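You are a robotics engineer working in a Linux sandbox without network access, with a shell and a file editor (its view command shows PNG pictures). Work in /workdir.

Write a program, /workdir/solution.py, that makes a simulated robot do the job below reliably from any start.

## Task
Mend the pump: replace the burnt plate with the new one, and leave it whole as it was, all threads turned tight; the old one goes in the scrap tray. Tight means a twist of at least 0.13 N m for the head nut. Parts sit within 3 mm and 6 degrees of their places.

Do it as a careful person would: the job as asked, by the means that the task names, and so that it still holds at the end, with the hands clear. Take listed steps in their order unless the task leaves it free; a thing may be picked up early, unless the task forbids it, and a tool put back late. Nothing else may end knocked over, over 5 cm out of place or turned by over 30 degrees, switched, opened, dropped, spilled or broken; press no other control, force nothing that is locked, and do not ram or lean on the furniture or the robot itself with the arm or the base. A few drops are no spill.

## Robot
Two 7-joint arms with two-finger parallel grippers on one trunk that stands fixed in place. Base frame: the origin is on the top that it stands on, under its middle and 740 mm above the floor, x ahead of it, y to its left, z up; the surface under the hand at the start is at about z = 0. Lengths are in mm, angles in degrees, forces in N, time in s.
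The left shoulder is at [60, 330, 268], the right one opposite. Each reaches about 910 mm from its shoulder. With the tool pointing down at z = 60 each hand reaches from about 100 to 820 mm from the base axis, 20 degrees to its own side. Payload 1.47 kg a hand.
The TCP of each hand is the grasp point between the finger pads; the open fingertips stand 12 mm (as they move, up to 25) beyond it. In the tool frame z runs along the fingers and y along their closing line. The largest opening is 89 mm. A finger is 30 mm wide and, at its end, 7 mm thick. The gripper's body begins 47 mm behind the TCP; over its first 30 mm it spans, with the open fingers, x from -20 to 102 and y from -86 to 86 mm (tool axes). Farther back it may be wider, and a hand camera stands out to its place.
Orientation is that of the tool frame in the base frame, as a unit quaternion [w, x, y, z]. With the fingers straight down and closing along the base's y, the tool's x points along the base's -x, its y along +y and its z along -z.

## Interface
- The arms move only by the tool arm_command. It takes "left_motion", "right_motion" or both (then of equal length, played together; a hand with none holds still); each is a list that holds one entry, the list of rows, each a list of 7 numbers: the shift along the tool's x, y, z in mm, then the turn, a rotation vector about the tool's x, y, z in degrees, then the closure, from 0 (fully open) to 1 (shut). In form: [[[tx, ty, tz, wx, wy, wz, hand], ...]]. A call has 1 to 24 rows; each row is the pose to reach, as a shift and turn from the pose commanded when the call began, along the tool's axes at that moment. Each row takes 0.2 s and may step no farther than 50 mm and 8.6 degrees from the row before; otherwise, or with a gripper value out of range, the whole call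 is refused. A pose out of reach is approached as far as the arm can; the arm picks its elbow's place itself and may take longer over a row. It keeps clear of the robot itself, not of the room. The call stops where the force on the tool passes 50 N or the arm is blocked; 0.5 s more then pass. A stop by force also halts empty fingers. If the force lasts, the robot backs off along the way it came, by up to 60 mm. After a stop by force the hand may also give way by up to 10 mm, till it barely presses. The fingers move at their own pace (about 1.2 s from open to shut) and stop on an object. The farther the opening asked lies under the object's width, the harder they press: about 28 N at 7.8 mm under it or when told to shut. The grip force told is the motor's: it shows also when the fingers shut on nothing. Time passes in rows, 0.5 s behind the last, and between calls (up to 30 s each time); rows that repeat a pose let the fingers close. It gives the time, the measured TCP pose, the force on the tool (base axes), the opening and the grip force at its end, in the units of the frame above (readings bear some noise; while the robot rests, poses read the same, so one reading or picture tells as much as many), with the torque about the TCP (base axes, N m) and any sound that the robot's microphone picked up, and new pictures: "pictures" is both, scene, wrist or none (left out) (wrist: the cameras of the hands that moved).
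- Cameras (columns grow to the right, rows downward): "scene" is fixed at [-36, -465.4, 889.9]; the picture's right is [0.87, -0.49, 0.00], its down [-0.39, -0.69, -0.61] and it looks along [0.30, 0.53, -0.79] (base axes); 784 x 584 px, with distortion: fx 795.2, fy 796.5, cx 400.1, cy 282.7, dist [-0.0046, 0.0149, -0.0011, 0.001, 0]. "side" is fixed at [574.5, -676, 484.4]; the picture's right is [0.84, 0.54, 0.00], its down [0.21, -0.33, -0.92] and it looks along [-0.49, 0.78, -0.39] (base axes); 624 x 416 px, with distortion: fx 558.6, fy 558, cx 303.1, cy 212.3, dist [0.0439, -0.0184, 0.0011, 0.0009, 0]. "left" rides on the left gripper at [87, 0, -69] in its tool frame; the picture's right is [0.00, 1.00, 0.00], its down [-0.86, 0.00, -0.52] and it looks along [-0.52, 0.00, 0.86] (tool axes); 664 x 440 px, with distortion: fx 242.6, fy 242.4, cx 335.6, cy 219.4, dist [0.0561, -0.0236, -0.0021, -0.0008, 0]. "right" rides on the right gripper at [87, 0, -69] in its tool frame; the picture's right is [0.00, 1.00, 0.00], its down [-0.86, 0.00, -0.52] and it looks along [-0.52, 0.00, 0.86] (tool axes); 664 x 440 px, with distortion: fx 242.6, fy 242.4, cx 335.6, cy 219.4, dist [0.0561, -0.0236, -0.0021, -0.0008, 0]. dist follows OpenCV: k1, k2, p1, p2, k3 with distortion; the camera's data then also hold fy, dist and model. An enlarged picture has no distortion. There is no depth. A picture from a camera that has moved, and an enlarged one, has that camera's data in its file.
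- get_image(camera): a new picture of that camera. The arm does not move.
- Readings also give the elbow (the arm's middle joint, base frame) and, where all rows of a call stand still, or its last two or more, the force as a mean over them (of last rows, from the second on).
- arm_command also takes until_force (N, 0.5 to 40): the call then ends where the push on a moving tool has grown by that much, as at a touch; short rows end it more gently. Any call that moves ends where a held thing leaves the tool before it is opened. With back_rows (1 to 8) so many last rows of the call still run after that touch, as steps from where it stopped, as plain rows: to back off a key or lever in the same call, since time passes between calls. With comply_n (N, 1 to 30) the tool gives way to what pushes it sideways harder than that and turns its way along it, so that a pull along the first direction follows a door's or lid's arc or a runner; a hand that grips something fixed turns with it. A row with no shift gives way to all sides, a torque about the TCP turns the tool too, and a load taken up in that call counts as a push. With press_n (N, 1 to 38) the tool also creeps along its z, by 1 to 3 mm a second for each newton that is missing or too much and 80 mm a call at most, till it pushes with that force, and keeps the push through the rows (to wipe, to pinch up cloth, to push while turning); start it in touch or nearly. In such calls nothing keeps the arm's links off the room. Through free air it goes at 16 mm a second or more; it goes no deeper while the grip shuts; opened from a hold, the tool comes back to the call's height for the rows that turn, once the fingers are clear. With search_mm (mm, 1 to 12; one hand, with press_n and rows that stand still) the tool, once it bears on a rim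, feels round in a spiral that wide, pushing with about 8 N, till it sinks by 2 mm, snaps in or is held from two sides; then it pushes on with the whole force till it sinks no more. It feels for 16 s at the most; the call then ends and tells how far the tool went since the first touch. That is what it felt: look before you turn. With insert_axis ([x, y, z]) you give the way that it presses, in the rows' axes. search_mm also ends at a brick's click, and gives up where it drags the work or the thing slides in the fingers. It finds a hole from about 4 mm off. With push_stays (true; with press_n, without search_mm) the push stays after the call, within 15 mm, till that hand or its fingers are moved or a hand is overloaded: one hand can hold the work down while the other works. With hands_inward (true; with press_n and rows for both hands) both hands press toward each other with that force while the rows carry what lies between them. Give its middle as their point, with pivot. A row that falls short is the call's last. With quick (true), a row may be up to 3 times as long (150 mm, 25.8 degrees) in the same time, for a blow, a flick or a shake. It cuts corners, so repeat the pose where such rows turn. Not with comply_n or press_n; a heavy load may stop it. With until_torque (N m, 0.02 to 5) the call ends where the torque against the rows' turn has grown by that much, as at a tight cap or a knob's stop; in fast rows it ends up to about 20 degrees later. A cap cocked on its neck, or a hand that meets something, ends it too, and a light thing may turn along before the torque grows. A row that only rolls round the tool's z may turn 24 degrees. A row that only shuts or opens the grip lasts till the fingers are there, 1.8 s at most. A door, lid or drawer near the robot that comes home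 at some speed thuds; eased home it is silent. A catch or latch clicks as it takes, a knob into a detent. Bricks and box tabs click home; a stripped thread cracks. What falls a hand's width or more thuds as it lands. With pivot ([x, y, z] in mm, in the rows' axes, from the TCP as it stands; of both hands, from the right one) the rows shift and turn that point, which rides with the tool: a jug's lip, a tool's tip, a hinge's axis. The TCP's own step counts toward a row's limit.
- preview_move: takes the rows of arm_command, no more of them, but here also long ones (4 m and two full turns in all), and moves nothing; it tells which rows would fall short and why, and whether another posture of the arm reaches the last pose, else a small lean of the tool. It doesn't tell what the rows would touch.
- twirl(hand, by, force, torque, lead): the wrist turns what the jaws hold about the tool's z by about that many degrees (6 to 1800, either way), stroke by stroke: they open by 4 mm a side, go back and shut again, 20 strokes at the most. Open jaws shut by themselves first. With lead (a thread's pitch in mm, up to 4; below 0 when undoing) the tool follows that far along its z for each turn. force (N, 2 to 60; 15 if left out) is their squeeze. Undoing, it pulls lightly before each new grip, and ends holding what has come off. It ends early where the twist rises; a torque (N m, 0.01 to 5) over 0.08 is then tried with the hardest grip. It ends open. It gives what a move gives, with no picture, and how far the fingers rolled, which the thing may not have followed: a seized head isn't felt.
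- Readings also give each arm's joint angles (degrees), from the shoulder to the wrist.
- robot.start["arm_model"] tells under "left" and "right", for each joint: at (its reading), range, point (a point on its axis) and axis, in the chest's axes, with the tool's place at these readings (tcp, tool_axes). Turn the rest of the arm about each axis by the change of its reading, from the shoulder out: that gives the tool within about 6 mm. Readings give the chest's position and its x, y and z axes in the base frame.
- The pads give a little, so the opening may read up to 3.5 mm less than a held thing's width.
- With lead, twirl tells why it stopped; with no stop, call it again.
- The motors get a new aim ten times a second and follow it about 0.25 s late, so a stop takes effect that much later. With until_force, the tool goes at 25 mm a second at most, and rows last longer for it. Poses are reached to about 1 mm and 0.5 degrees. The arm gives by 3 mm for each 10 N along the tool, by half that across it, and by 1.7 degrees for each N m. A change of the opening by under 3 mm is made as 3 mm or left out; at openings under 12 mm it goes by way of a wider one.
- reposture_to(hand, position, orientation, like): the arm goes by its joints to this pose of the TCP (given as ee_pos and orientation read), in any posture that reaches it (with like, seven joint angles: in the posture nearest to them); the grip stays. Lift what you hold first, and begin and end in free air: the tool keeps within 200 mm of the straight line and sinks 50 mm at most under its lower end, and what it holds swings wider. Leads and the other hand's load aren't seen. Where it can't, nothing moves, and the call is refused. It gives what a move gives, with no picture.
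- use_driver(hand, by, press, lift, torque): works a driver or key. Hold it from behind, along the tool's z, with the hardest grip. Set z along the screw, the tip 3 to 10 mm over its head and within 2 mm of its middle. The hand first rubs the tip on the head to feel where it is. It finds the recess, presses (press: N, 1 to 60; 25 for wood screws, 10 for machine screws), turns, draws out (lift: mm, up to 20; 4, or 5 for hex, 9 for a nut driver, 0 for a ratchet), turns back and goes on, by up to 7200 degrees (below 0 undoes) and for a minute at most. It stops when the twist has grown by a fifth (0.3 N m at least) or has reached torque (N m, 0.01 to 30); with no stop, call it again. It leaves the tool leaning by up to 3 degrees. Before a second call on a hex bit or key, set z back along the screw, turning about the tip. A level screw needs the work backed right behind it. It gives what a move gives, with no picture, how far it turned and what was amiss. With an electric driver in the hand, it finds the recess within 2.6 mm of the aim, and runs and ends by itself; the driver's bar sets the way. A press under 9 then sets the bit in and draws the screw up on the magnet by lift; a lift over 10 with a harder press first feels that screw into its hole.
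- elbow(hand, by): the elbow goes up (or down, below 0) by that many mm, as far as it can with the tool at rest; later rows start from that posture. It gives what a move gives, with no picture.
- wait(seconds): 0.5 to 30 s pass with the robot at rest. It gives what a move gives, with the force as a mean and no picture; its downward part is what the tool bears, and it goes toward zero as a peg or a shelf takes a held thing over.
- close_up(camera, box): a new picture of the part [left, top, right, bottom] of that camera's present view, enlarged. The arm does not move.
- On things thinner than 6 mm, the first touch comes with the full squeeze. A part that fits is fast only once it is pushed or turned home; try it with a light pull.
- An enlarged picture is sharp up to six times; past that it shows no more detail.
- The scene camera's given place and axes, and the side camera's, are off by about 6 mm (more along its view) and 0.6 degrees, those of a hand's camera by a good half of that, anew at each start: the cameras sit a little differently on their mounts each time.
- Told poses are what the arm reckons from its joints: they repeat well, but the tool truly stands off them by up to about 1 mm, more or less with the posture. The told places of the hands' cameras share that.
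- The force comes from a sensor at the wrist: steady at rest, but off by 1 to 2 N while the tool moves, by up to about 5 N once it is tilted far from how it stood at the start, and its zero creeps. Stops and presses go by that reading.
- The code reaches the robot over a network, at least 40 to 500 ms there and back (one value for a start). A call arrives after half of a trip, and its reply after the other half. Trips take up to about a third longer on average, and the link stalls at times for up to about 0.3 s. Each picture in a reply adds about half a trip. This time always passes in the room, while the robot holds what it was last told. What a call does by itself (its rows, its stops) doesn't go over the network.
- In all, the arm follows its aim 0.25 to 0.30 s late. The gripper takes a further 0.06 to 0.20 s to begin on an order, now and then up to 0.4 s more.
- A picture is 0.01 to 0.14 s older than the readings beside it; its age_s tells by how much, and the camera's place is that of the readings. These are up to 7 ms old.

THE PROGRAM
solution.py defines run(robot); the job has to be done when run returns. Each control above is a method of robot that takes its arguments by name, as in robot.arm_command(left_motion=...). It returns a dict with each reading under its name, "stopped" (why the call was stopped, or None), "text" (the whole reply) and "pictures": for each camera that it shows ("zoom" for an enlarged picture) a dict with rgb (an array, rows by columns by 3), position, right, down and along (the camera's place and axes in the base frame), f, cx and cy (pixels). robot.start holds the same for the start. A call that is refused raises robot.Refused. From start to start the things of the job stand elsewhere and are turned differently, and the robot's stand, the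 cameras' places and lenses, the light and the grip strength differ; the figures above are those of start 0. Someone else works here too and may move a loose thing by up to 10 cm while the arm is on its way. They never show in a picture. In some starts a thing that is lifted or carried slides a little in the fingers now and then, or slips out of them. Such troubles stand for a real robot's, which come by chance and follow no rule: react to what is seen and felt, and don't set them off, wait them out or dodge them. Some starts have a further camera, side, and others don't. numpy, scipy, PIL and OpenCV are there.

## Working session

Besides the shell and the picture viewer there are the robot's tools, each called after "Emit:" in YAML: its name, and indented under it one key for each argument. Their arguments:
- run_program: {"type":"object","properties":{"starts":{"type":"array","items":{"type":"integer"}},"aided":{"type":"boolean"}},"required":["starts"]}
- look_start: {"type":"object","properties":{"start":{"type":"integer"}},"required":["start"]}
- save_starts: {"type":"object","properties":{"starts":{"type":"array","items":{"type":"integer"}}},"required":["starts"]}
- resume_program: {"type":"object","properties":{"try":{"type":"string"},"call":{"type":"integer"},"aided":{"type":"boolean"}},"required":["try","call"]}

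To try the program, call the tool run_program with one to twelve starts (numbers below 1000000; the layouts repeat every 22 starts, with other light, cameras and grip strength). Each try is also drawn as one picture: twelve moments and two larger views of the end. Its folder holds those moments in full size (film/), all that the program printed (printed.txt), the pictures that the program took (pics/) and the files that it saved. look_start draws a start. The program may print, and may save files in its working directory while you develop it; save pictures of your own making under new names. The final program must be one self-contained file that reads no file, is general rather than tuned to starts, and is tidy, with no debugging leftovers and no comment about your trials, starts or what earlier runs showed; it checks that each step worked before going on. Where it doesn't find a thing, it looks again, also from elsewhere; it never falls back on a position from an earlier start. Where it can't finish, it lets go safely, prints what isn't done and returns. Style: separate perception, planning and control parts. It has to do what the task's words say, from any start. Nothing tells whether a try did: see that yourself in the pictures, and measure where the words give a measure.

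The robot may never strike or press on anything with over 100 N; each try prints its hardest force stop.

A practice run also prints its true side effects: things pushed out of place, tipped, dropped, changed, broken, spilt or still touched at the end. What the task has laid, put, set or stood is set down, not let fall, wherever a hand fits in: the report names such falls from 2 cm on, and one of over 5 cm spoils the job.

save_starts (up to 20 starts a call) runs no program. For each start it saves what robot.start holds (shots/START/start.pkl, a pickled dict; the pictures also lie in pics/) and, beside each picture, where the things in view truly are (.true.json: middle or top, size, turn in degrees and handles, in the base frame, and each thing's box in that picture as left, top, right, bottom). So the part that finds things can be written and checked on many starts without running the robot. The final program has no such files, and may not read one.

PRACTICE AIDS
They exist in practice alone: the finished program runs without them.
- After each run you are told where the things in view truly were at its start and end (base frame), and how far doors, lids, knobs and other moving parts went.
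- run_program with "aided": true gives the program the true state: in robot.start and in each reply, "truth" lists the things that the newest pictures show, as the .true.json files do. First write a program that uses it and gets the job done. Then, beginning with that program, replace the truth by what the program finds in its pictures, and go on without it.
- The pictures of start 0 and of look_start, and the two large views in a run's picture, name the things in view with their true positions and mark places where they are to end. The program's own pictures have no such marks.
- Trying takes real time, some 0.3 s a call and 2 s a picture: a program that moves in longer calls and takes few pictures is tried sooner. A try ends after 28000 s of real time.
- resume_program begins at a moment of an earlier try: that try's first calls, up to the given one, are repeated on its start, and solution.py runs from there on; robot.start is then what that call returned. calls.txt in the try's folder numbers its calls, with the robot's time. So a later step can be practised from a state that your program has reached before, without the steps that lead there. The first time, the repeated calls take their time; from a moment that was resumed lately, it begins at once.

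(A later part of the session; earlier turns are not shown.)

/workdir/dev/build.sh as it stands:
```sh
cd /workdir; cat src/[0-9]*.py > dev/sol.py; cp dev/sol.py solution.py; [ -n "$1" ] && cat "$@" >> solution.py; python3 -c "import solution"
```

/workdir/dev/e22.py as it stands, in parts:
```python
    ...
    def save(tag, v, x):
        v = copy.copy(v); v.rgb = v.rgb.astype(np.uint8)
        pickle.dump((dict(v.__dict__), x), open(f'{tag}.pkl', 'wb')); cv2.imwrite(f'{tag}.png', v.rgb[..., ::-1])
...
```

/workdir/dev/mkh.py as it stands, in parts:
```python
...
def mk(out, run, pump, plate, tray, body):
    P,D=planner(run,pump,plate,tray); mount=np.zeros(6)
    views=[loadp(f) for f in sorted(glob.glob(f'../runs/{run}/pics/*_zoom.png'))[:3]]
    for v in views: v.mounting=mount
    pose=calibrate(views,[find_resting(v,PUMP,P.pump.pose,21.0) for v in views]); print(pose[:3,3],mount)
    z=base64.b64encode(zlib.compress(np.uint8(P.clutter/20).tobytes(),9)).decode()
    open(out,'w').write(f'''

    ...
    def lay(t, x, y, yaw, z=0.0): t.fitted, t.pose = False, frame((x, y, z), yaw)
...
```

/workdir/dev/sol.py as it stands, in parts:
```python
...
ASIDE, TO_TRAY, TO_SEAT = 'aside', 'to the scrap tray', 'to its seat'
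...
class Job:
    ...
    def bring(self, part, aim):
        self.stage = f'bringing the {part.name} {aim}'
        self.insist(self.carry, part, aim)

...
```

```bash
cd /workdir/dev && python3 - <<'E'
from mkh import mk
mk('e33.py','054_start217',(250,-220),(272,-396,25),(173,144,-127),'''        lay(job.burnt_plate, 172, 142, -127, 4.0); lay(job.shroud, 159, -70, -150); lay(job.head, 339, 110, -120)
        for n, p in zip(job.nuts, [(339, -70, -91), (324, -11, -61), (400, -383, 169), (370, -324, -120)]): lay(n, *p)
        lay(job.new_plate, 250, -220, 90); job.new_plate.lost = True; h.opening = 40.0
        job.bring(job.new_plate, TO_SEAT); job.bring(job.head, TO_SEAT)''')
E
cd .. && sh dev/build.sh dev/log.py dev/e33.py
```

```text
[ 250.4 -220.2    0. ] [ 3.4 -1.2  5.9  0.  -0.1 -0.2]
```

Emit:
resume_program:
  try: "054_start217"
  call: 427

```text
start 217: the program ran to its end; ended at 1351 s after 156 calls; force stops 0; side effects: none; picture: runs/055_start217/film.png
truly, at the start (base frame, mm): new plate middle [272.0, -396.0, 5.0], turned 25.0 degrees; finned cylinder head middle [250.0, -220.0, 106.0], turned -90.0 degrees; red air shroud middle [250.0, -220.0, 133.0], turned -90.0 degrees; head nut middle [217.0, -173.0, 133.0], turned -90.0 degrees; head nut middle [283.0, -173.0, 133.0], turned -90.0 degrees; head nut middle [217.0, -267.0, 133.0], turned -90.0 degrees; head nut middle [283.0, -267.0, 133.0], turned -90.0 degrees; burnt plate middle [250.0, -220.0, 85.0], turned -90.0 degrees; scrap top [173.0, 144.0, 4.0], turned -127.0 degrees; pump leaflet middle [524.0, -110.0, 133.0], turned -90.0 degrees
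truly, at the end (base frame, mm): new plate middle [251.0, -220.0, 85.0], turned 90.0 degrees; finned cylinder head middle [250.0, -220.0, 106.0], turned -91.0 degrees; red air shroud middle [159.0, -70.0, 11.0], turned -150.0 degrees; head nut middle [339.0, -70.0, 8.0], turned -91.0 degrees; head nut middle [324.0, -11.0, 8.0], turned -61.0 degrees; head nut middle [400.0, -383.0, 8.0], turned 169.0 degrees; head nut middle [370.0, -324.0, 8.0], turned -120.0 degrees; burnt plate middle [172.0, 142.0, 9.0], turned -127.0 degrees; scrap top [173.0, 144.0, 4.0], turned -127.0 degrees
Looking for the new plate.
DONE
```

```bash
cd /workdir && cp solution_v045.py solution.py; d=$(ls -d runs/*_start217 | tail -1); echo $d; grep -v -E "^[0-9]+ (elb|preview)" $d/log.txt | grep -E "^(>>|<<|!!)|stopped" | cut -c1-230 | head -50
```

```text
runs/055_start217
>> carry new plate to its seat
>> find_again new plate
>> seek_on_studs new plate
>> grasp new plate
<< grasp 6.3 ('right', array([  0.  ,   0.  ,  24.34, 180.  , 180.  ]))
>> drag new plate
<< drag inf
>> grasp new plate
<< grasp 6.3 ('right', array([  0.  ,   0.  ,  24.34, 180.  , 180.  ]))
>> fit new plate
123 arm r t1282 10 [-0.   1.2 14.5 -0.3 -0.1 -0.1  0.5] {'until_force': 4.0} p [251.0, -220.6, 104.7] hd 90.0 F [1.5, 0.1, -6.0] T [-0.04, 0.21, 0.0] w 52.1 J [20,-45,12,174,11,50,-68] ez 512 ["stopped in row 7 (right hand): the f
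>> carry head to its seat
>> grasp head
<< grasp 0.4 ('right', array([  0.  ,   0.  ,  28.94, 180.  , 180.  ]))
>> grasp head
<< grasp 0.4 ('right', array([  0.  ,   0.  ,  28.94, 180.  , 180.  ]))
>> fit head
147 arm r t1334 10 [ 0.2  0.7 14.2 -0.1 -0.1  0.   0.5] {'until_force': 4.0} p [250.5, -220.3, 119.3] hd 89.4 F [0.8, 0.3, -3.2] T [-0.07, 0.15, -0.01] w 52.1 J [37,-47,-8,173,-8,54,-54] ez 506 ["stopped in row 9 (right hand): the
>> leave
```

```bash
cd /workdir && sh dev/build.sh && awk 'length>118' solution.py | wc -l && grep -c -E "_Proxy|_LOG|open\(|imwrite" solution.py; cp solution.py solution_v056.py; rm -rf src_v056; cp -r src src_v056; md5sum solution.py; diff solution_v045.py solution.py | grep -c '^[<>]'
```

```text
0
0
17dce1475eb3df16a76ef3d0bac9956e  solution.py
67
```

Emit:
run_program:
  starts: [221,222,224,225,228,229,230,232,234,236,239,241]

```text
start 221: the program ran to its end; ended at 1469 s after 752 calls; force stops 0; side effects: none; picture: runs/056_start221/film.png
truly, at the start (base frame, mm): new plate middle [104.0, -653.0, 5.0], turned -36.0 degrees; finned cylinder head middle [200.0, -470.0, 106.0], turned -90.0 degrees; red air shroud middle [200.0, -470.0, 133.0], turned -90.0 degrees; head nut middle [167.0, -423.0, 133.0], turned -90.0 degrees; head nut middle [233.0, -423.0, 133.0], turned -90.0 degrees; head nut middle [167.0, -517.0, 133.0], turned -90.0 degrees; head nut middle [233.0, -517.0, 133.0], turned -90.0 degrees; burnt plate middle [200.0, -470.0, 85.0], turned -90.0 degrees; scrap top [170.0, -162.0, 4.0], turned -80.0 degrees; red-handled valve middle [265.0, 39.0, 38.0], turned -90.0 degrees; push-in coupler middle [272.0, 93.0, 40.0], turned -90.0 degrees; push-in gauge middle [217.0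, 39.0, 32.0], turned -90.0 degrees; push-in coupler middle [272.0, 147.0, 40.0], turned -90.0 degrees; white flow valve middle [211.0, 93.0, 35.0], turned -90.0 degrees; bronze silencer middle [162.0, 39.0, 36.0], turned -90.0 degrees; red-handled valve middle [265.0, 201.0, 38.0], turned -90.0 degrees
truly, at the end (base frame, mm): new plate middle [200.0, -470.0, 85.0], turned -90.0 degrees; finned cylinder head middle [199.0, -469.0, 106.0], turned -90.0 degrees; red air shroud middle [200.0, -469.0, 133.0], turned -90.0 degrees; head nut middle [167.0, -423.0, 133.0], turned 45.0 degrees; head nut middle [233.0, -423.0, 133.0], turned -7.0 degrees; head nut middle [167.0, -517.0, 133.0], turned 22.0 degrees; head nut middle [233.0, -517.0, 133.0], turned 36.0 degrees; burnt plate middle [169.0, -161.0, 9.0], turned 102.0 degrees; scrap top [170.0, -162.0, 4.0], turned -80.0 degrees
The first nut is tight at 0.22 N m.
The second nut is tight at 0.21 N m.
The third nut is tight at 0.21 N m.
The fourth nut is tight at 0.21 N m.
The pump is mended, and the burnt plate is in the scrap tray.

start 222: the program ran to its end; ended at 1782 s after 764 calls; force stops 0; side effects: none; picture: runs/056_start222/film.png
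truly, at the start (base frame, mm): new plate middle [138.0, -533.0, 5.0], turned -85.0 degrees; finned cylinder head middle [250.0, -420.0, 106.0], turned -90.0 degrees; red air shroud middle [250.0, -420.0, 133.0], turned -90.0 degrees; head nut middle [217.0, -373.0, 133.0], turned -90.0 degrees; head nut middle [283.0, -373.0, 133.0], turned -90.0 degrees; head nut middle [217.0, -467.0, 133.0], turned -90.0 degrees; head nut middle [283.0, -467.0, 133.0], turned -90.0 degrees; burnt plate middle [250.0, -420.0, 85.0], turned -90.0 degrees; scrap top [191.0, -170.0, 4.0], turned -57.0 degrees; red-handled valve middle [316.0, 89.0, 38.0], turned -90.0 degrees; push-in gauge middle [267.0, 89.0, 32.0], turned -90.0 degrees; push-in coupler middle [322.0, 143.0, 40.0], turned -90.0 degrees; pump leaflet middle [508.0, -235.0, 133.0], turned -93.0 degrees; white flow valve middle [261.0, 143.0, 35.0], turned -90.0 degrees; bronze silencer middle [212.0, 89.0, 36.0], turned -90.0 degrees; push-in coupler middle [322.0, 197.0, 40.0], turned -90.0 degrees
truly, at the end (base frame, mm): new plate middle [250.0, -420.0, 85.0], turned -90.0 degrees; finned cylinder head middle [250.0, -421.0, 106.0], turned -90.0 degrees; red air shroud middle [250.0, -420.0, 133.0], turned -91.0 degrees; head nut middle [217.0, -373.0, 133.0], turned -51.0 degrees; head nut middle [283.0, -373.0, 133.0], turned 12.0 degrees; head nut middle [217.0, -467.0, 133.0], turned 102.0 degrees; head nut middle [283.0, -467.0, 133.0], turned 54.0 degrees; burnt plate middle [193.0, -171.0, 9.0], turned 120.0 degrees; scrap top [191.0, -170.0, 4.0], turned -57.0 degrees
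While bringing the cylinder head to its seat: it has slid in the fingers.
The first nut is tight at 0.20 N m.
The second nut is tight at 0.25 N m.
The third nut is tight at 0.23 N m.
The fourth nut is tight at 0.20 N m.
The pump is mended, and the burnt plate is in the scrap tray.

start 224: the program ran to its end; ended at 1824 s after 772 calls; force stops 0; side effects: none; picture: runs/056_start224/film.png
truly, at the start (base frame, mm): new plate middle [173.0, -682.0, 5.0], turned -102.0 degrees; finned cylinder head middle [200.0, -470.0, 106.0], turned -90.0 degrees; red air shroud middle [200.0, -470.0, 133.0], turned -90.0 degrees; head nut middle [167.0, -423.0, 133.0], turned -90.0 degrees; head nut middle [233.0, -423.0, 133.0], turned -90.0 degrees; head nut middle [167.0, -517.0, 133.0], turned -90.0 degrees; head nut middle [233.0, -517.0, 133.0], turned -90.0 degrees; burnt plate middle [200.0, -470.0, 85.0], turned -90.0 degrees; scrap top [169.0, -180.0, 4.0], turned -93.0 degrees; black end cap middle [162.0, 93.0, 23.0], turned -90.0 degrees
truly, at the end (base frame, mm): new plate middle [200.0, -470.0, 85.0], turned 90.0 degrees; finned cylinder head middle [200.0, -471.0, 106.0], turned -90.0 degrees; red air shroud middle [200.0, -470.0, 133.0], turned -90.0 degrees; head nut middle [167.0, -423.0, 133.0], turned -15.0 degrees; head nut middle [233.0, -423.0, 133.0], turned -6.0 degrees; head nut middle [167.0, -517.0, 133.0], turned 23.0 degrees; head nut middle [233.0, -517.0, 133.0], turned 38.0 degrees; burnt plate middle [170.0, -181.0, 9.0], turned 87.0 degrees; scrap top [169.0, -180.0, 4.0], turned -93.0 degrees
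The first nut is tight at 0.20 N m.
The second nut is tight at 0.21 N m.
The third nut is tight at 0.22 N m.
The fourth nut is tight at 0.22 N m.
The pump is mended, and the burnt plate is in the scrap tray.

start 225: the program ran to its end; ended at 1529 s after 745 calls; force stops 0; side effects: none; picture: runs/056_start225/film.png
truly, at the start (base frame, mm): new plate middle [218.0, -72.0, 5.0], turned -103.0 degrees; finned cylinder head middle [250.0, -220.0, 106.0], turned -90.0 degrees; red air shroud middle [250.0, -220.0, 133.0], turned -90.0 degrees; head nut middle [217.0, -173.0, 133.0], turned -90.0 degrees; head nut middle [283.0, -173.0, 133.0], turned -90.0 degrees; head nut middle [217.0, -267.0, 133.0], turned -90.0 degrees; head nut middle [283.0, -267.0, 133.0], turned -90.0 degrees; burnt plate middle [250.0, -220.0, 85.0], turned -90.0 degrees; scrap top [157.0, 134.0, 4.0], turned -66.0 degrees; pump leaflet middle [585.0, -260.0, 133.0], turned -77.0 degrees
truly, at the end (base frame, mm): new plate middle [249.0, -221.0, 85.0], turned -90.0 degrees; finned cylinder head middle [249.0, -220.0, 106.0], turned -90.0 degrees; red air shroud middle [249.0, -221.0, 133.0], turned -90.0 degrees; head nut middle [217.0, -173.0, 133.0], turned 7.0 degrees; head nut middle [283.0, -173.0, 133.0], turned -3.0 degrees; head nut middle [217.0, -267.0, 133.0], turned -72.0 degrees; head nut middle [283.0, -267.0, 133.0], turned 41.0 degrees; burnt plate middle [159.0, 132.0, 9.0], turned -66.0 degrees; scrap top [157.0, 134.0, 4.0], turned -66.0 degrees
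While bringing the third nut aside: the third nut has slipped out.
Looking for the third nut.
The first nut is tight at 0.22 N m.
The second nut is tight at 0.23 N m.
The third nut is tight at 0.21 N m.
The fourth nut is tight at 0.21 N m.
The pump is mended, and the burnt plate is in the scrap tray.

start 228: the program ran to its end; ended at 1942 s after 797 calls; force stops 0; side effects: none; picture: runs/056_start228/film.png
truly, at the start (base frame, mm): new plate middle [344.0, -382.0, 5.0], turned -114.0 degrees; finned cylinder head middle [200.0, -170.0, 106.0], turned -90.0 degrees; red air shroud middle [200.0, -170.0, 133.0], turned -90.0 degrees; head nut middle [167.0, -123.0, 133.0], turned -90.0 degrees; head nut middle [233.0, -123.0, 133.0], turned -90.0 degrees; head nut middle [167.0, -217.0, 133.0], turned -90.0 degrees; head nut middle [233.0, -217.0, 133.0], turned -90.0 degrees; burnt plate middle [200.0, -170.0, 85.0], turned -90.0 degrees; scrap top [150.0, 159.0, 4.0], turned -106.0 degrees; pump leaflet middle [553.0, -190.0, 133.0], turned -90.0 degrees
truly, at the end (base frame, mm): new plate middle [200.0, -170.0, 85.0], turned -90.0 degrees; finned cylinder head middle [199.0, -170.0, 106.0], turned -90.0 degrees; red air shroud middle [199.0, -170.0, 133.0], turned -90.0 degrees; head nut middle [167.0, -123.0, 133.0], turned 27.0 degrees; head nut middle [233.0, -123.0, 133.0], turned 12.0 degrees; head nut middle [167.0, -217.0, 133.0], turned 11.0 degrees; head nut middle [233.0, -217.0, 133.0], turned -2.0 degrees; burnt plate middle [152.0, 160.0, 9.0], turned -108.0 degrees; scrap top [150.0, 159.0, 4.0], turned -106.0 degrees
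While bringing the fourth nut aside: the fourth nut has slipped out.
Looking for the fourth nut.
While bringing the new plate to its seat: the hand met something on its way down.
Looking for the new plate.
The first nut is tight at 0.21 N m.
The second nut is tight at 0.21 N m.
The third nut is tight at 0.23 N m.
The fourth nut is tight at 0.21 N m.
The pump is mended, and the burnt plate is in the scrap tray.

start 229: the program ran to its end; ended at 1818 s after 840 calls; force stops 0; side effects: none; picture: runs/056_start229/film.png
truly, at the start (base frame, mm): new plate middle [342.0, -138.0, 5.0], turned -53.0 degrees; finned cylinder head middle [250.0, -220.0, 106.0], turned -90.0 degrees; red air shroud middle [250.0, -220.0, 133.0], turned -90.0 degrees; head nut middle [217.0, -173.0, 133.0], turned -90.0 degrees; head nut middle [283.0, -173.0, 133.0], turned -90.0 degrees; head nut middle [217.0, -267.0, 133.0], turned -90.0 degrees; head nut middle [283.0, -267.0, 133.0], turned -90.0 degrees; burnt plate middle [250.0, -220.0, 85.0], turned -90.0 degrees; scrap top [165.0, 139.0, 4.0], turned -119.0 degrees; pump leaflet middle [572.0, -57.0, 133.0], turned -79.0 degrees; scrap tray middle [165.0, 139.0, 11.0], turned -119.0 degrees
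truly, at the end (base frame, mm): new plate middle [250.0, -220.0, 85.0], turned -91.0 degrees; finned cylinder head middle [249.0, -220.0, 106.0], turned -90.0 degrees; red air shroud middle [249.0, -220.0, 133.0], turned -90.0 degrees; head nut middle [217.0, -173.0, 133.0], turned 127.0 degrees; head nut middle [283.0, -173.0, 133.0], turned -31.0 degrees; head nut middle [217.0, -267.0, 133.0], turned -74.0 degrees; head nut middle [283.0, -267.0, 133.0], turned 42.0 degrees; burnt plate middle [163.0, 142.0, 9.0], turned -120.0 degrees; scrap top [165.0, 139.0, 4.0], turned -119.0 degrees
While bringing the first nut aside: the first nut has slipped out.
Looking for the first nut.
Looking for the first nut.
The first nut is tight at 0.21 N m.
The second nut is tight at 0.20 N m.
The third nut is tight at 0.21 N m.
The fourth nut is tight at 0.21 N m.
The pump is mended, and the burnt plate is in the scrap tray.

start 230: the program ran to its end; ended at 1634 s after 766 calls; force stops 0; side effects: none; picture: runs/056_start230/film.png
truly, at the start (base frame, mm): new plate middle [197.0, -367.0, 5.0], turned 64.0 degrees; finned cylinder head middle [250.0, -220.0, 106.0], turned -90.0 degrees; red air shroud middle [250.0, -220.0, 133.0], turned -90.0 degrees; head nut middle [217.0, -173.0, 133.0], turned -90.0 degrees; head nut middle [283.0, -173.0, 133.0], turned -90.0 degrees; head nut middle [217.0, -267.0, 133.0], turned -90.0 degrees; head nut middle [283.0, -267.0, 133.0], turned -90.0 degrees; burnt plate middle [250.0, -220.0, 85.0], turned -90.0 degrees; scrap top [228.0, 115.0, 4.0], turned -113.0 degrees; pump leaflet middle [546.0, -66.0, 133.0], turned -103.0 degrees; scrap tray middle [228.0, 115.0, 11.0], turned -113.0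 degrees
truly, at the end (base frame, mm): new plate middle [251.0, -219.0, 85.0], turned 90.0 degrees; finned cylinder head middle [250.0, -219.0, 106.0], turned -90.0 degrees; red air shroud middle [250.0, -219.0, 133.0], turned -90.0 degrees; head nut middle [217.0, -173.0, 133.0], turned 9.0 degrees; head nut middle [283.0, -173.0, 133.0], turned -2.0 degrees; head nut middle [217.0, -267.0, 133.0], turned -73.0 degrees; head nut middle [283.0, -267.0, 133.0], turned 42.0 degrees; burnt plate middle [228.0, 116.0, 9.0], turned -112.0 degrees; scrap top [228.0, 115.0, 4.0], turned -113.0 degrees
The first nut is tight at 0.21 N m.
The second nut is tight at 0.22 N m.
The third nut is tight at 0.20 N m.
The fourth nut is tight at 0.20 N m.
The pump is mended, and the burnt plate is in the scrap tray.

start 232: the program ran to its end; ended at 1452 s after 691 calls; force stops 0; side effects: none; picture: runs/056_start232/film.png
truly, at the start (base frame, mm): new plate middle [318.0, -211.0, 5.0], turned 82.0 degrees; finned cylinder head middle [200.0, -120.0, 106.0], turned -90.0 degrees; red air shroud middle [200.0, -120.0, 133.0], turned -90.0 degrees; head nut middle [167.0, -73.0, 133.0], turned -90.0 degrees; head nut middle [233.0, -73.0, 133.0], turned -90.0 degrees; head nut middle [167.0, -167.0, 133.0], turned -90.0 degrees; head nut middle [233.0, -167.0, 133.0], turned -90.0 degrees; burnt plate middle [200.0, -120.0, 85.0], turned -90.0 degrees; scrap top [171.0, 145.0, 4.0], turned -92.0 degrees; pump leaflet middle [538.0, -69.0, 133.0], turned -97.0 degrees
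truly, at the end (base frame, mm): new plate middle [201.0, -119.0, 85.0], turned 90.0 degrees; finned cylinder head middle [200.0, -120.0, 106.0], turned -90.0 degrees; red air shroud middle [201.0, -120.0, 133.0], turned -90.0 degrees; head nut middle [167.0, -73.0, 133.0], turned 31.0 degrees; head nut middle [233.0, -73.0, 133.0], turned 20.0 degrees; head nut middle [167.0, -167.0, 133.0], turned 20.0 degrees; head nut middle [233.0, -167.0, 133.0], turned 9.0 degrees; burnt plate middle [175.0, 147.0, 9.0], turned -90.0 degrees; scrap top [171.0, 145.0, 4.0], turned -92.0 degrees; small parts box lid middle [-323.0, -990.0, 201.0], turned to -0.0 degrees (shut 0.0, open 150.0)
truly, parts that move: small parts box lid turns from 0 (shut) to 150 (open) degrees: -0 at the start, -0 to -0 on the way, -0 at the end
The first nut is tight at 0.21 N m.
The second nut is tight at 0.22 N m.
The third nut is tight at 0.24 N m.
The fourth nut is tight at 0.22 N m.
The pump is mended, and the burnt plate is in the scrap tray.

start 234: the program ran to its end; ended at 1720 s after 783 calls; force stops 0; side effects: none; picture: runs/056_start234/film.png
truly, at the start (base frame, mm): new plate middle [269.0, -348.0, 5.0], turned 173.0 degrees; finned cylinder head middle [200.0, -170.0, 106.0], turned -90.0 degrees; red air shroud middle [200.0, -170.0, 133.0], turned -90.0 degrees; head nut middle [167.0, -123.0, 133.0], turned -90.0 degrees; head nut middle [233.0, -123.0, 133.0], turned -90.0 degrees; head nut middle [167.0, -217.0, 133.0], turned -90.0 degrees; head nut middle [233.0, -217.0, 133.0], turned -90.0 degrees; burnt plate middle [200.0, -170.0, 85.0], turned -90.0 degrees; scrap top [201.0, 109.0, 4.0], turned -92.0 degrees; pump leaflet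 middle [491.0, -39.0, 133.0], turned -91.0 degrees; scrap tray middle [201.0, 109.0, 11.0], turned -92.0 degrees
truly, at the end (base frame, mm): new plate middle [200.0, -169.0, 85.0], turned -90.0 degrees; finned cylinder head middle [200.0, -170.0, 106.0], turned -90.0 degrees; red air shroud middle [199.0, -170.0, 133.0], turned -90.0 degrees; head nut middle [167.0, -123.0, 133.0], turned 25.0 degrees; head nut middle [233.0, -123.0, 133.0], turned 12.0 degrees; head nut middle [167.0, -217.0, 133.0], turned -49.0 degrees; head nut middle [233.0, -217.0, 133.0], turned -2.0 degrees; burnt plate middle [205.0, 110.0, 9.0], turned -89.0 degrees; scrap top [201.0, 109.0, 4.0], turned -92.0 degrees
The first nut is tight at 0.20 N m.
The second nut is tight at 0.24 N m.
The third nut is tight at 0.23 N m.
The fourth nut is tight at 0.21 N m.
The pump is mended, and the burnt plate is in the scrap tray.

start 236: the program ran to its end; ended at 1494 s after 759 calls; force stops 0; side effects: none; picture: runs/056_start236/film.png
truly, at the start (base frame, mm): new plate middle [372.0, -429.0, 5.0], turned 137.0 degrees; finned cylinder head middle [250.0, -220.0, 106.0], turned -90.0 degrees; red air shroud middle [250.0, -220.0, 133.0], turned -90.0 degrees; head nut middle [217.0, -173.0, 133.0], turned -90.0 degrees; head nut middle [283.0, -173.0, 133.0], turned -90.0 degrees; head nut middle [217.0, -267.0, 133.0], turned -90.0 degrees; head nut middle [283.0, -267.0, 133.0], turned -90.0 degrees; burnt plate middle [250.0, -220.0, 85.0], turned -90.0 degrees; scrap top [130.0, 142.0, 4.0], turned -97.0 degrees; pump leaflet middle [590.0, -157.0, 133.0], turned -87.0 degrees; red-handled valve middle [316.0, 289.0, 38.0], turned -90.0 degrees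; scrap tray middle [130.0, 142.0, 11.0], turned -97.0 degrees; push-in gauge middle [267.0, 289.0, 32.0], turned -90.0 degrees
truly, at the end (base frame, mm): new plate middle [251.0, -220.0, 85.0], turned -90.0 degrees; finned cylinder head middle [250.0, -220.0, 106.0], turned -90.0 degrees; red air shroud middle [250.0, -220.0, 133.0], turned -90.0 degrees; head nut middle [217.0, -173.0, 133.0], turned 9.0 degrees; head nut middle [283.0, -173.0, 133.0], turned -5.0 degrees; head nut middle [217.0, -267.0, 133.0], turned -39.0 degrees; head nut middle [283.0, -267.0, 133.0], turned 39.0 degrees; burnt plate middle [129.0, 141.0, 9.0], turned -97.0 degrees; scrap top [130.0, 142.0, 4.0], turned -97.0 degrees
The first nut is tight at 0.20 N m.
The second nut is tight at 0.20 N m.
The third nut is tight at 0.23 N m.
The fourth nut is tight at 0.25 N m.
The pump is mended, and the burnt plate is in the scrap tray.

start 239: the program ran to its end; ended at 1619 s after 807 calls; force stops 0; side effects: none; picture: runs/056_start239/film.png
truly, at the start (base frame, mm): new plate middle [272.0, -396.0, 5.0], turned 25.0 degrees; finned cylinder head middle [250.0, -220.0, 106.0], turned -90.0 degrees; red air shroud middle [250.0, -220.0, 133.0], turned -90.0 degrees; head nut middle [217.0, -173.0, 133.0], turned -90.0 degrees; head nut middle [283.0, -173.0, 133.0], turned -90.0 degrees; head nut middle [217.0, -267.0, 133.0], turned -90.0 degrees; head nut middle [283.0, -267.0, 133.0], turned -90.0 degrees; burnt plate middle [250.0, -220.0, 85.0], turned -90.0 degrees; scrap top [173.0, 144.0, 4.0], turned -127.0 degrees; pump leaflet middle [524.0, -110.0, 133.0], turned -90.0 degrees
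truly, at the end (base frame, mm): new plate middle [250.0, -220.0, 85.0], turned 90.0 degrees; finned cylinder head middle [251.0, -220.0, 106.0], turned -90.0 degrees; red air shroud middle [250.0, -220.0, 133.0], turned -90.0 degrees; head nut middle [217.0, -173.0, 133.0], turned 8.0 degrees; head nut middle [283.0, -173.0, 133.0], turned 13.0 degrees; head nut middle [217.0, -267.0, 133.0], turned -33.0 degrees; head nut middle [283.0, -267.0, 133.0], turned 44.0 degrees; burnt plate middle [172.0, 147.0, 9.0], turned -126.0 degrees; scrap top [173.0, 144.0, 4.0], turned -127.0 degrees
While bringing the second nut aside: the second nut has slipped out.
Looking for the second nut.
Looking for the second nut.
While bringing the second nut aside: it did not slide as planned.
Looking for the second nut.
While bringing the shroud aside: it did not come to rest at the right height.
The first nut is tight at 0.22 N m.
The second nut is tight at 0.21 N m.
The third nut is tight at 0.22 N m.
The fourth nut is tight at 0.22 N m.
The pump is mended, and the burnt plate is in the scrap tray.

start 241: the program ran to its end; ended at 2091 s after 883 calls; force stops 0; side effects: none; picture: runs/056_start241/film.png
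truly, at the start (base frame, mm): new plate middle [79.0, -189.0, 5.0], turned 48.0 degrees; finned cylinder head middle [200.0, -220.0, 106.0], turned -90.0 degrees; red air shroud middle [200.0, -220.0, 133.0], turned -90.0 degrees; head nut middle [167.0, -173.0, 133.0], turned -90.0 degrees; head nut middle [233.0, -173.0, 133.0], turned -90.0 degrees; head nut middle [167.0, -267.0, 133.0], turned -90.0 degrees; head nut middle [233.0, -267.0, 133.0], turned -90.0 degrees; burnt plate middle [200.0, -220.0, 85.0], turned -90.0 degrees; scrap top [251.0, 125.0, 4.0], turned -70.0 degrees; pump leaflet middle [528.0, -222.0, 133.0], turned -81.0 degrees; scrap tray middle [251.0, 125.0, 11.0], turned -70.0 degrees
truly, at the end (base frame, mm): new plate middle [200.0, -219.0, 85.0], turned 90.0 degrees; finned cylinder head middle [199.0, -220.0, 106.0], turned -90.0 degrees; red air shroud middle [199.0, -221.0, 133.0], turned -90.0 degrees; head nut middle [167.0, -173.0, 133.0], turned -99.0 degrees; head nut middle [233.0, -173.0, 133.0], turned -176.0 degrees; head nut middle [167.0, -267.0, 133.0], turned -65.0 degrees; head nut middle [233.0, -267.0, 133.0], turned -73.0 degrees; burnt plate middle [253.0, 127.0, 9.0], turned -71.0 degrees; scrap top [251.0, 125.0, 4.0], turned -70.0 degrees
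While getting the new plate within reach: it did not slide as planned.
The first nut is tight at 0.23 N m.
The second nut is tight at 0.21 N m.
The third nut is tight at 0.22 N m.
The fourth nut is tight at 0.22 N m.
The pump is mended, and the burnt plate is in the scrap tray.
```

```bash
cd /workdir && md5sum solution.py runs/056_start241/solution.py && python3 - <<'E'
from PIL import Image, ImageDraw
import glob
starts=[221,222,224,225,228,229,230,232,234,236,239,241]
W=Image.new('RGB',(4*420,3*315))
for i,s in enumerate(starts):
    f=sorted(glob.glob(f'runs/056_start{s}/film/*.png'))[-1]
    im=Image.open(f).convert('RGB')
    im=im.crop((int(im.width*.08),0,int(im.width*.92),im.height)).resize((420,313),Image.LANCZOS)
    ImageDraw.Draw(im).text((4,4),str(s),fill=(0,255,0))
    W.paste(im,((i%4)*420,(i//4)*315))
W.save('dev/ends056.png')
E
cat runs/056_start*/printed.txt | grep -o "tight at [0-9.]*" | sort | uniq -c; grep -h "While" runs/056_start*/printed.txt
```

```text
17dce1475eb3df16a76ef3d0bac9956e  solution.py
17dce1475eb3df16a76ef3d0bac9956e  runs/056_start241/solution.py
      9 tight at 0.20
     17 tight at 0.21
     12 tight at 0.22
      6 tight at 0.23
      2 tight at 0.24
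      2 tight at 0.25
While bringing the cylinder head to its seat: it has slid in the fingers.
While bringing the third nut aside: the third nut has slipped out.
While bringing the fourth nut aside: the fourth nut has slipped out.
While bringing the new plate to its seat: the hand met something on its way down.
While bringing the first nut aside: the first nut has slipped out.
While bringing the second nut aside: the second nut has slipped out.
While bringing the second nut aside: it did not slide as planned.
While bringing the shroud aside: it did not come to rest at the right height.
While getting the new plate within reach: it did not slide as planned.
```

View /workdir/dev/ends056.png

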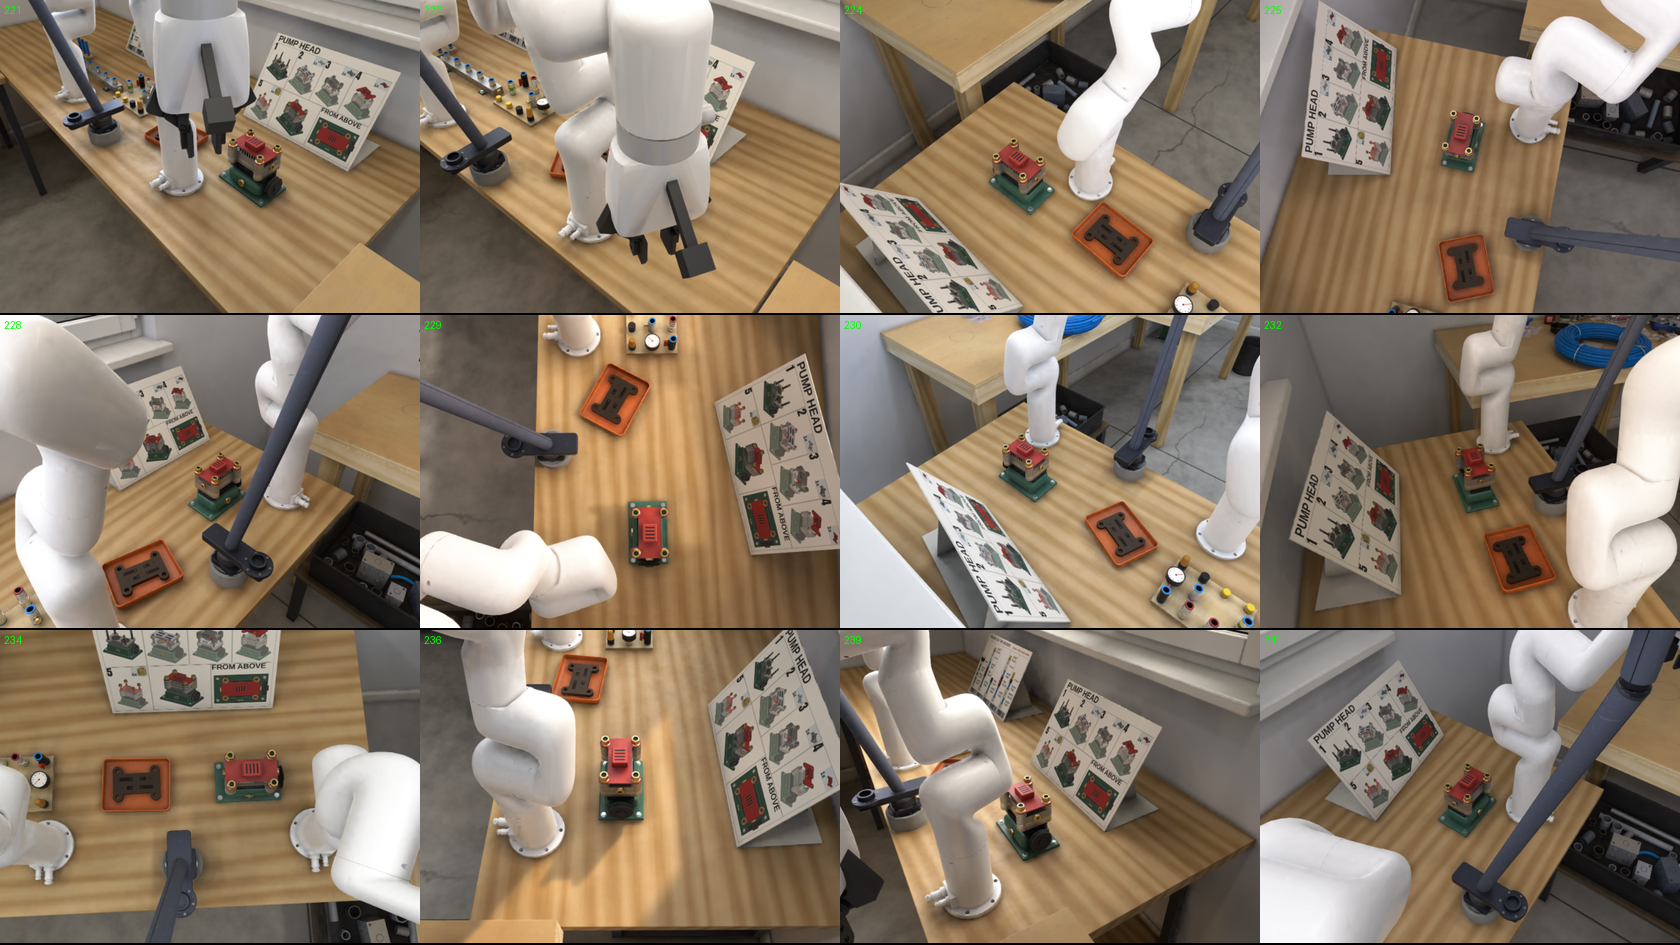

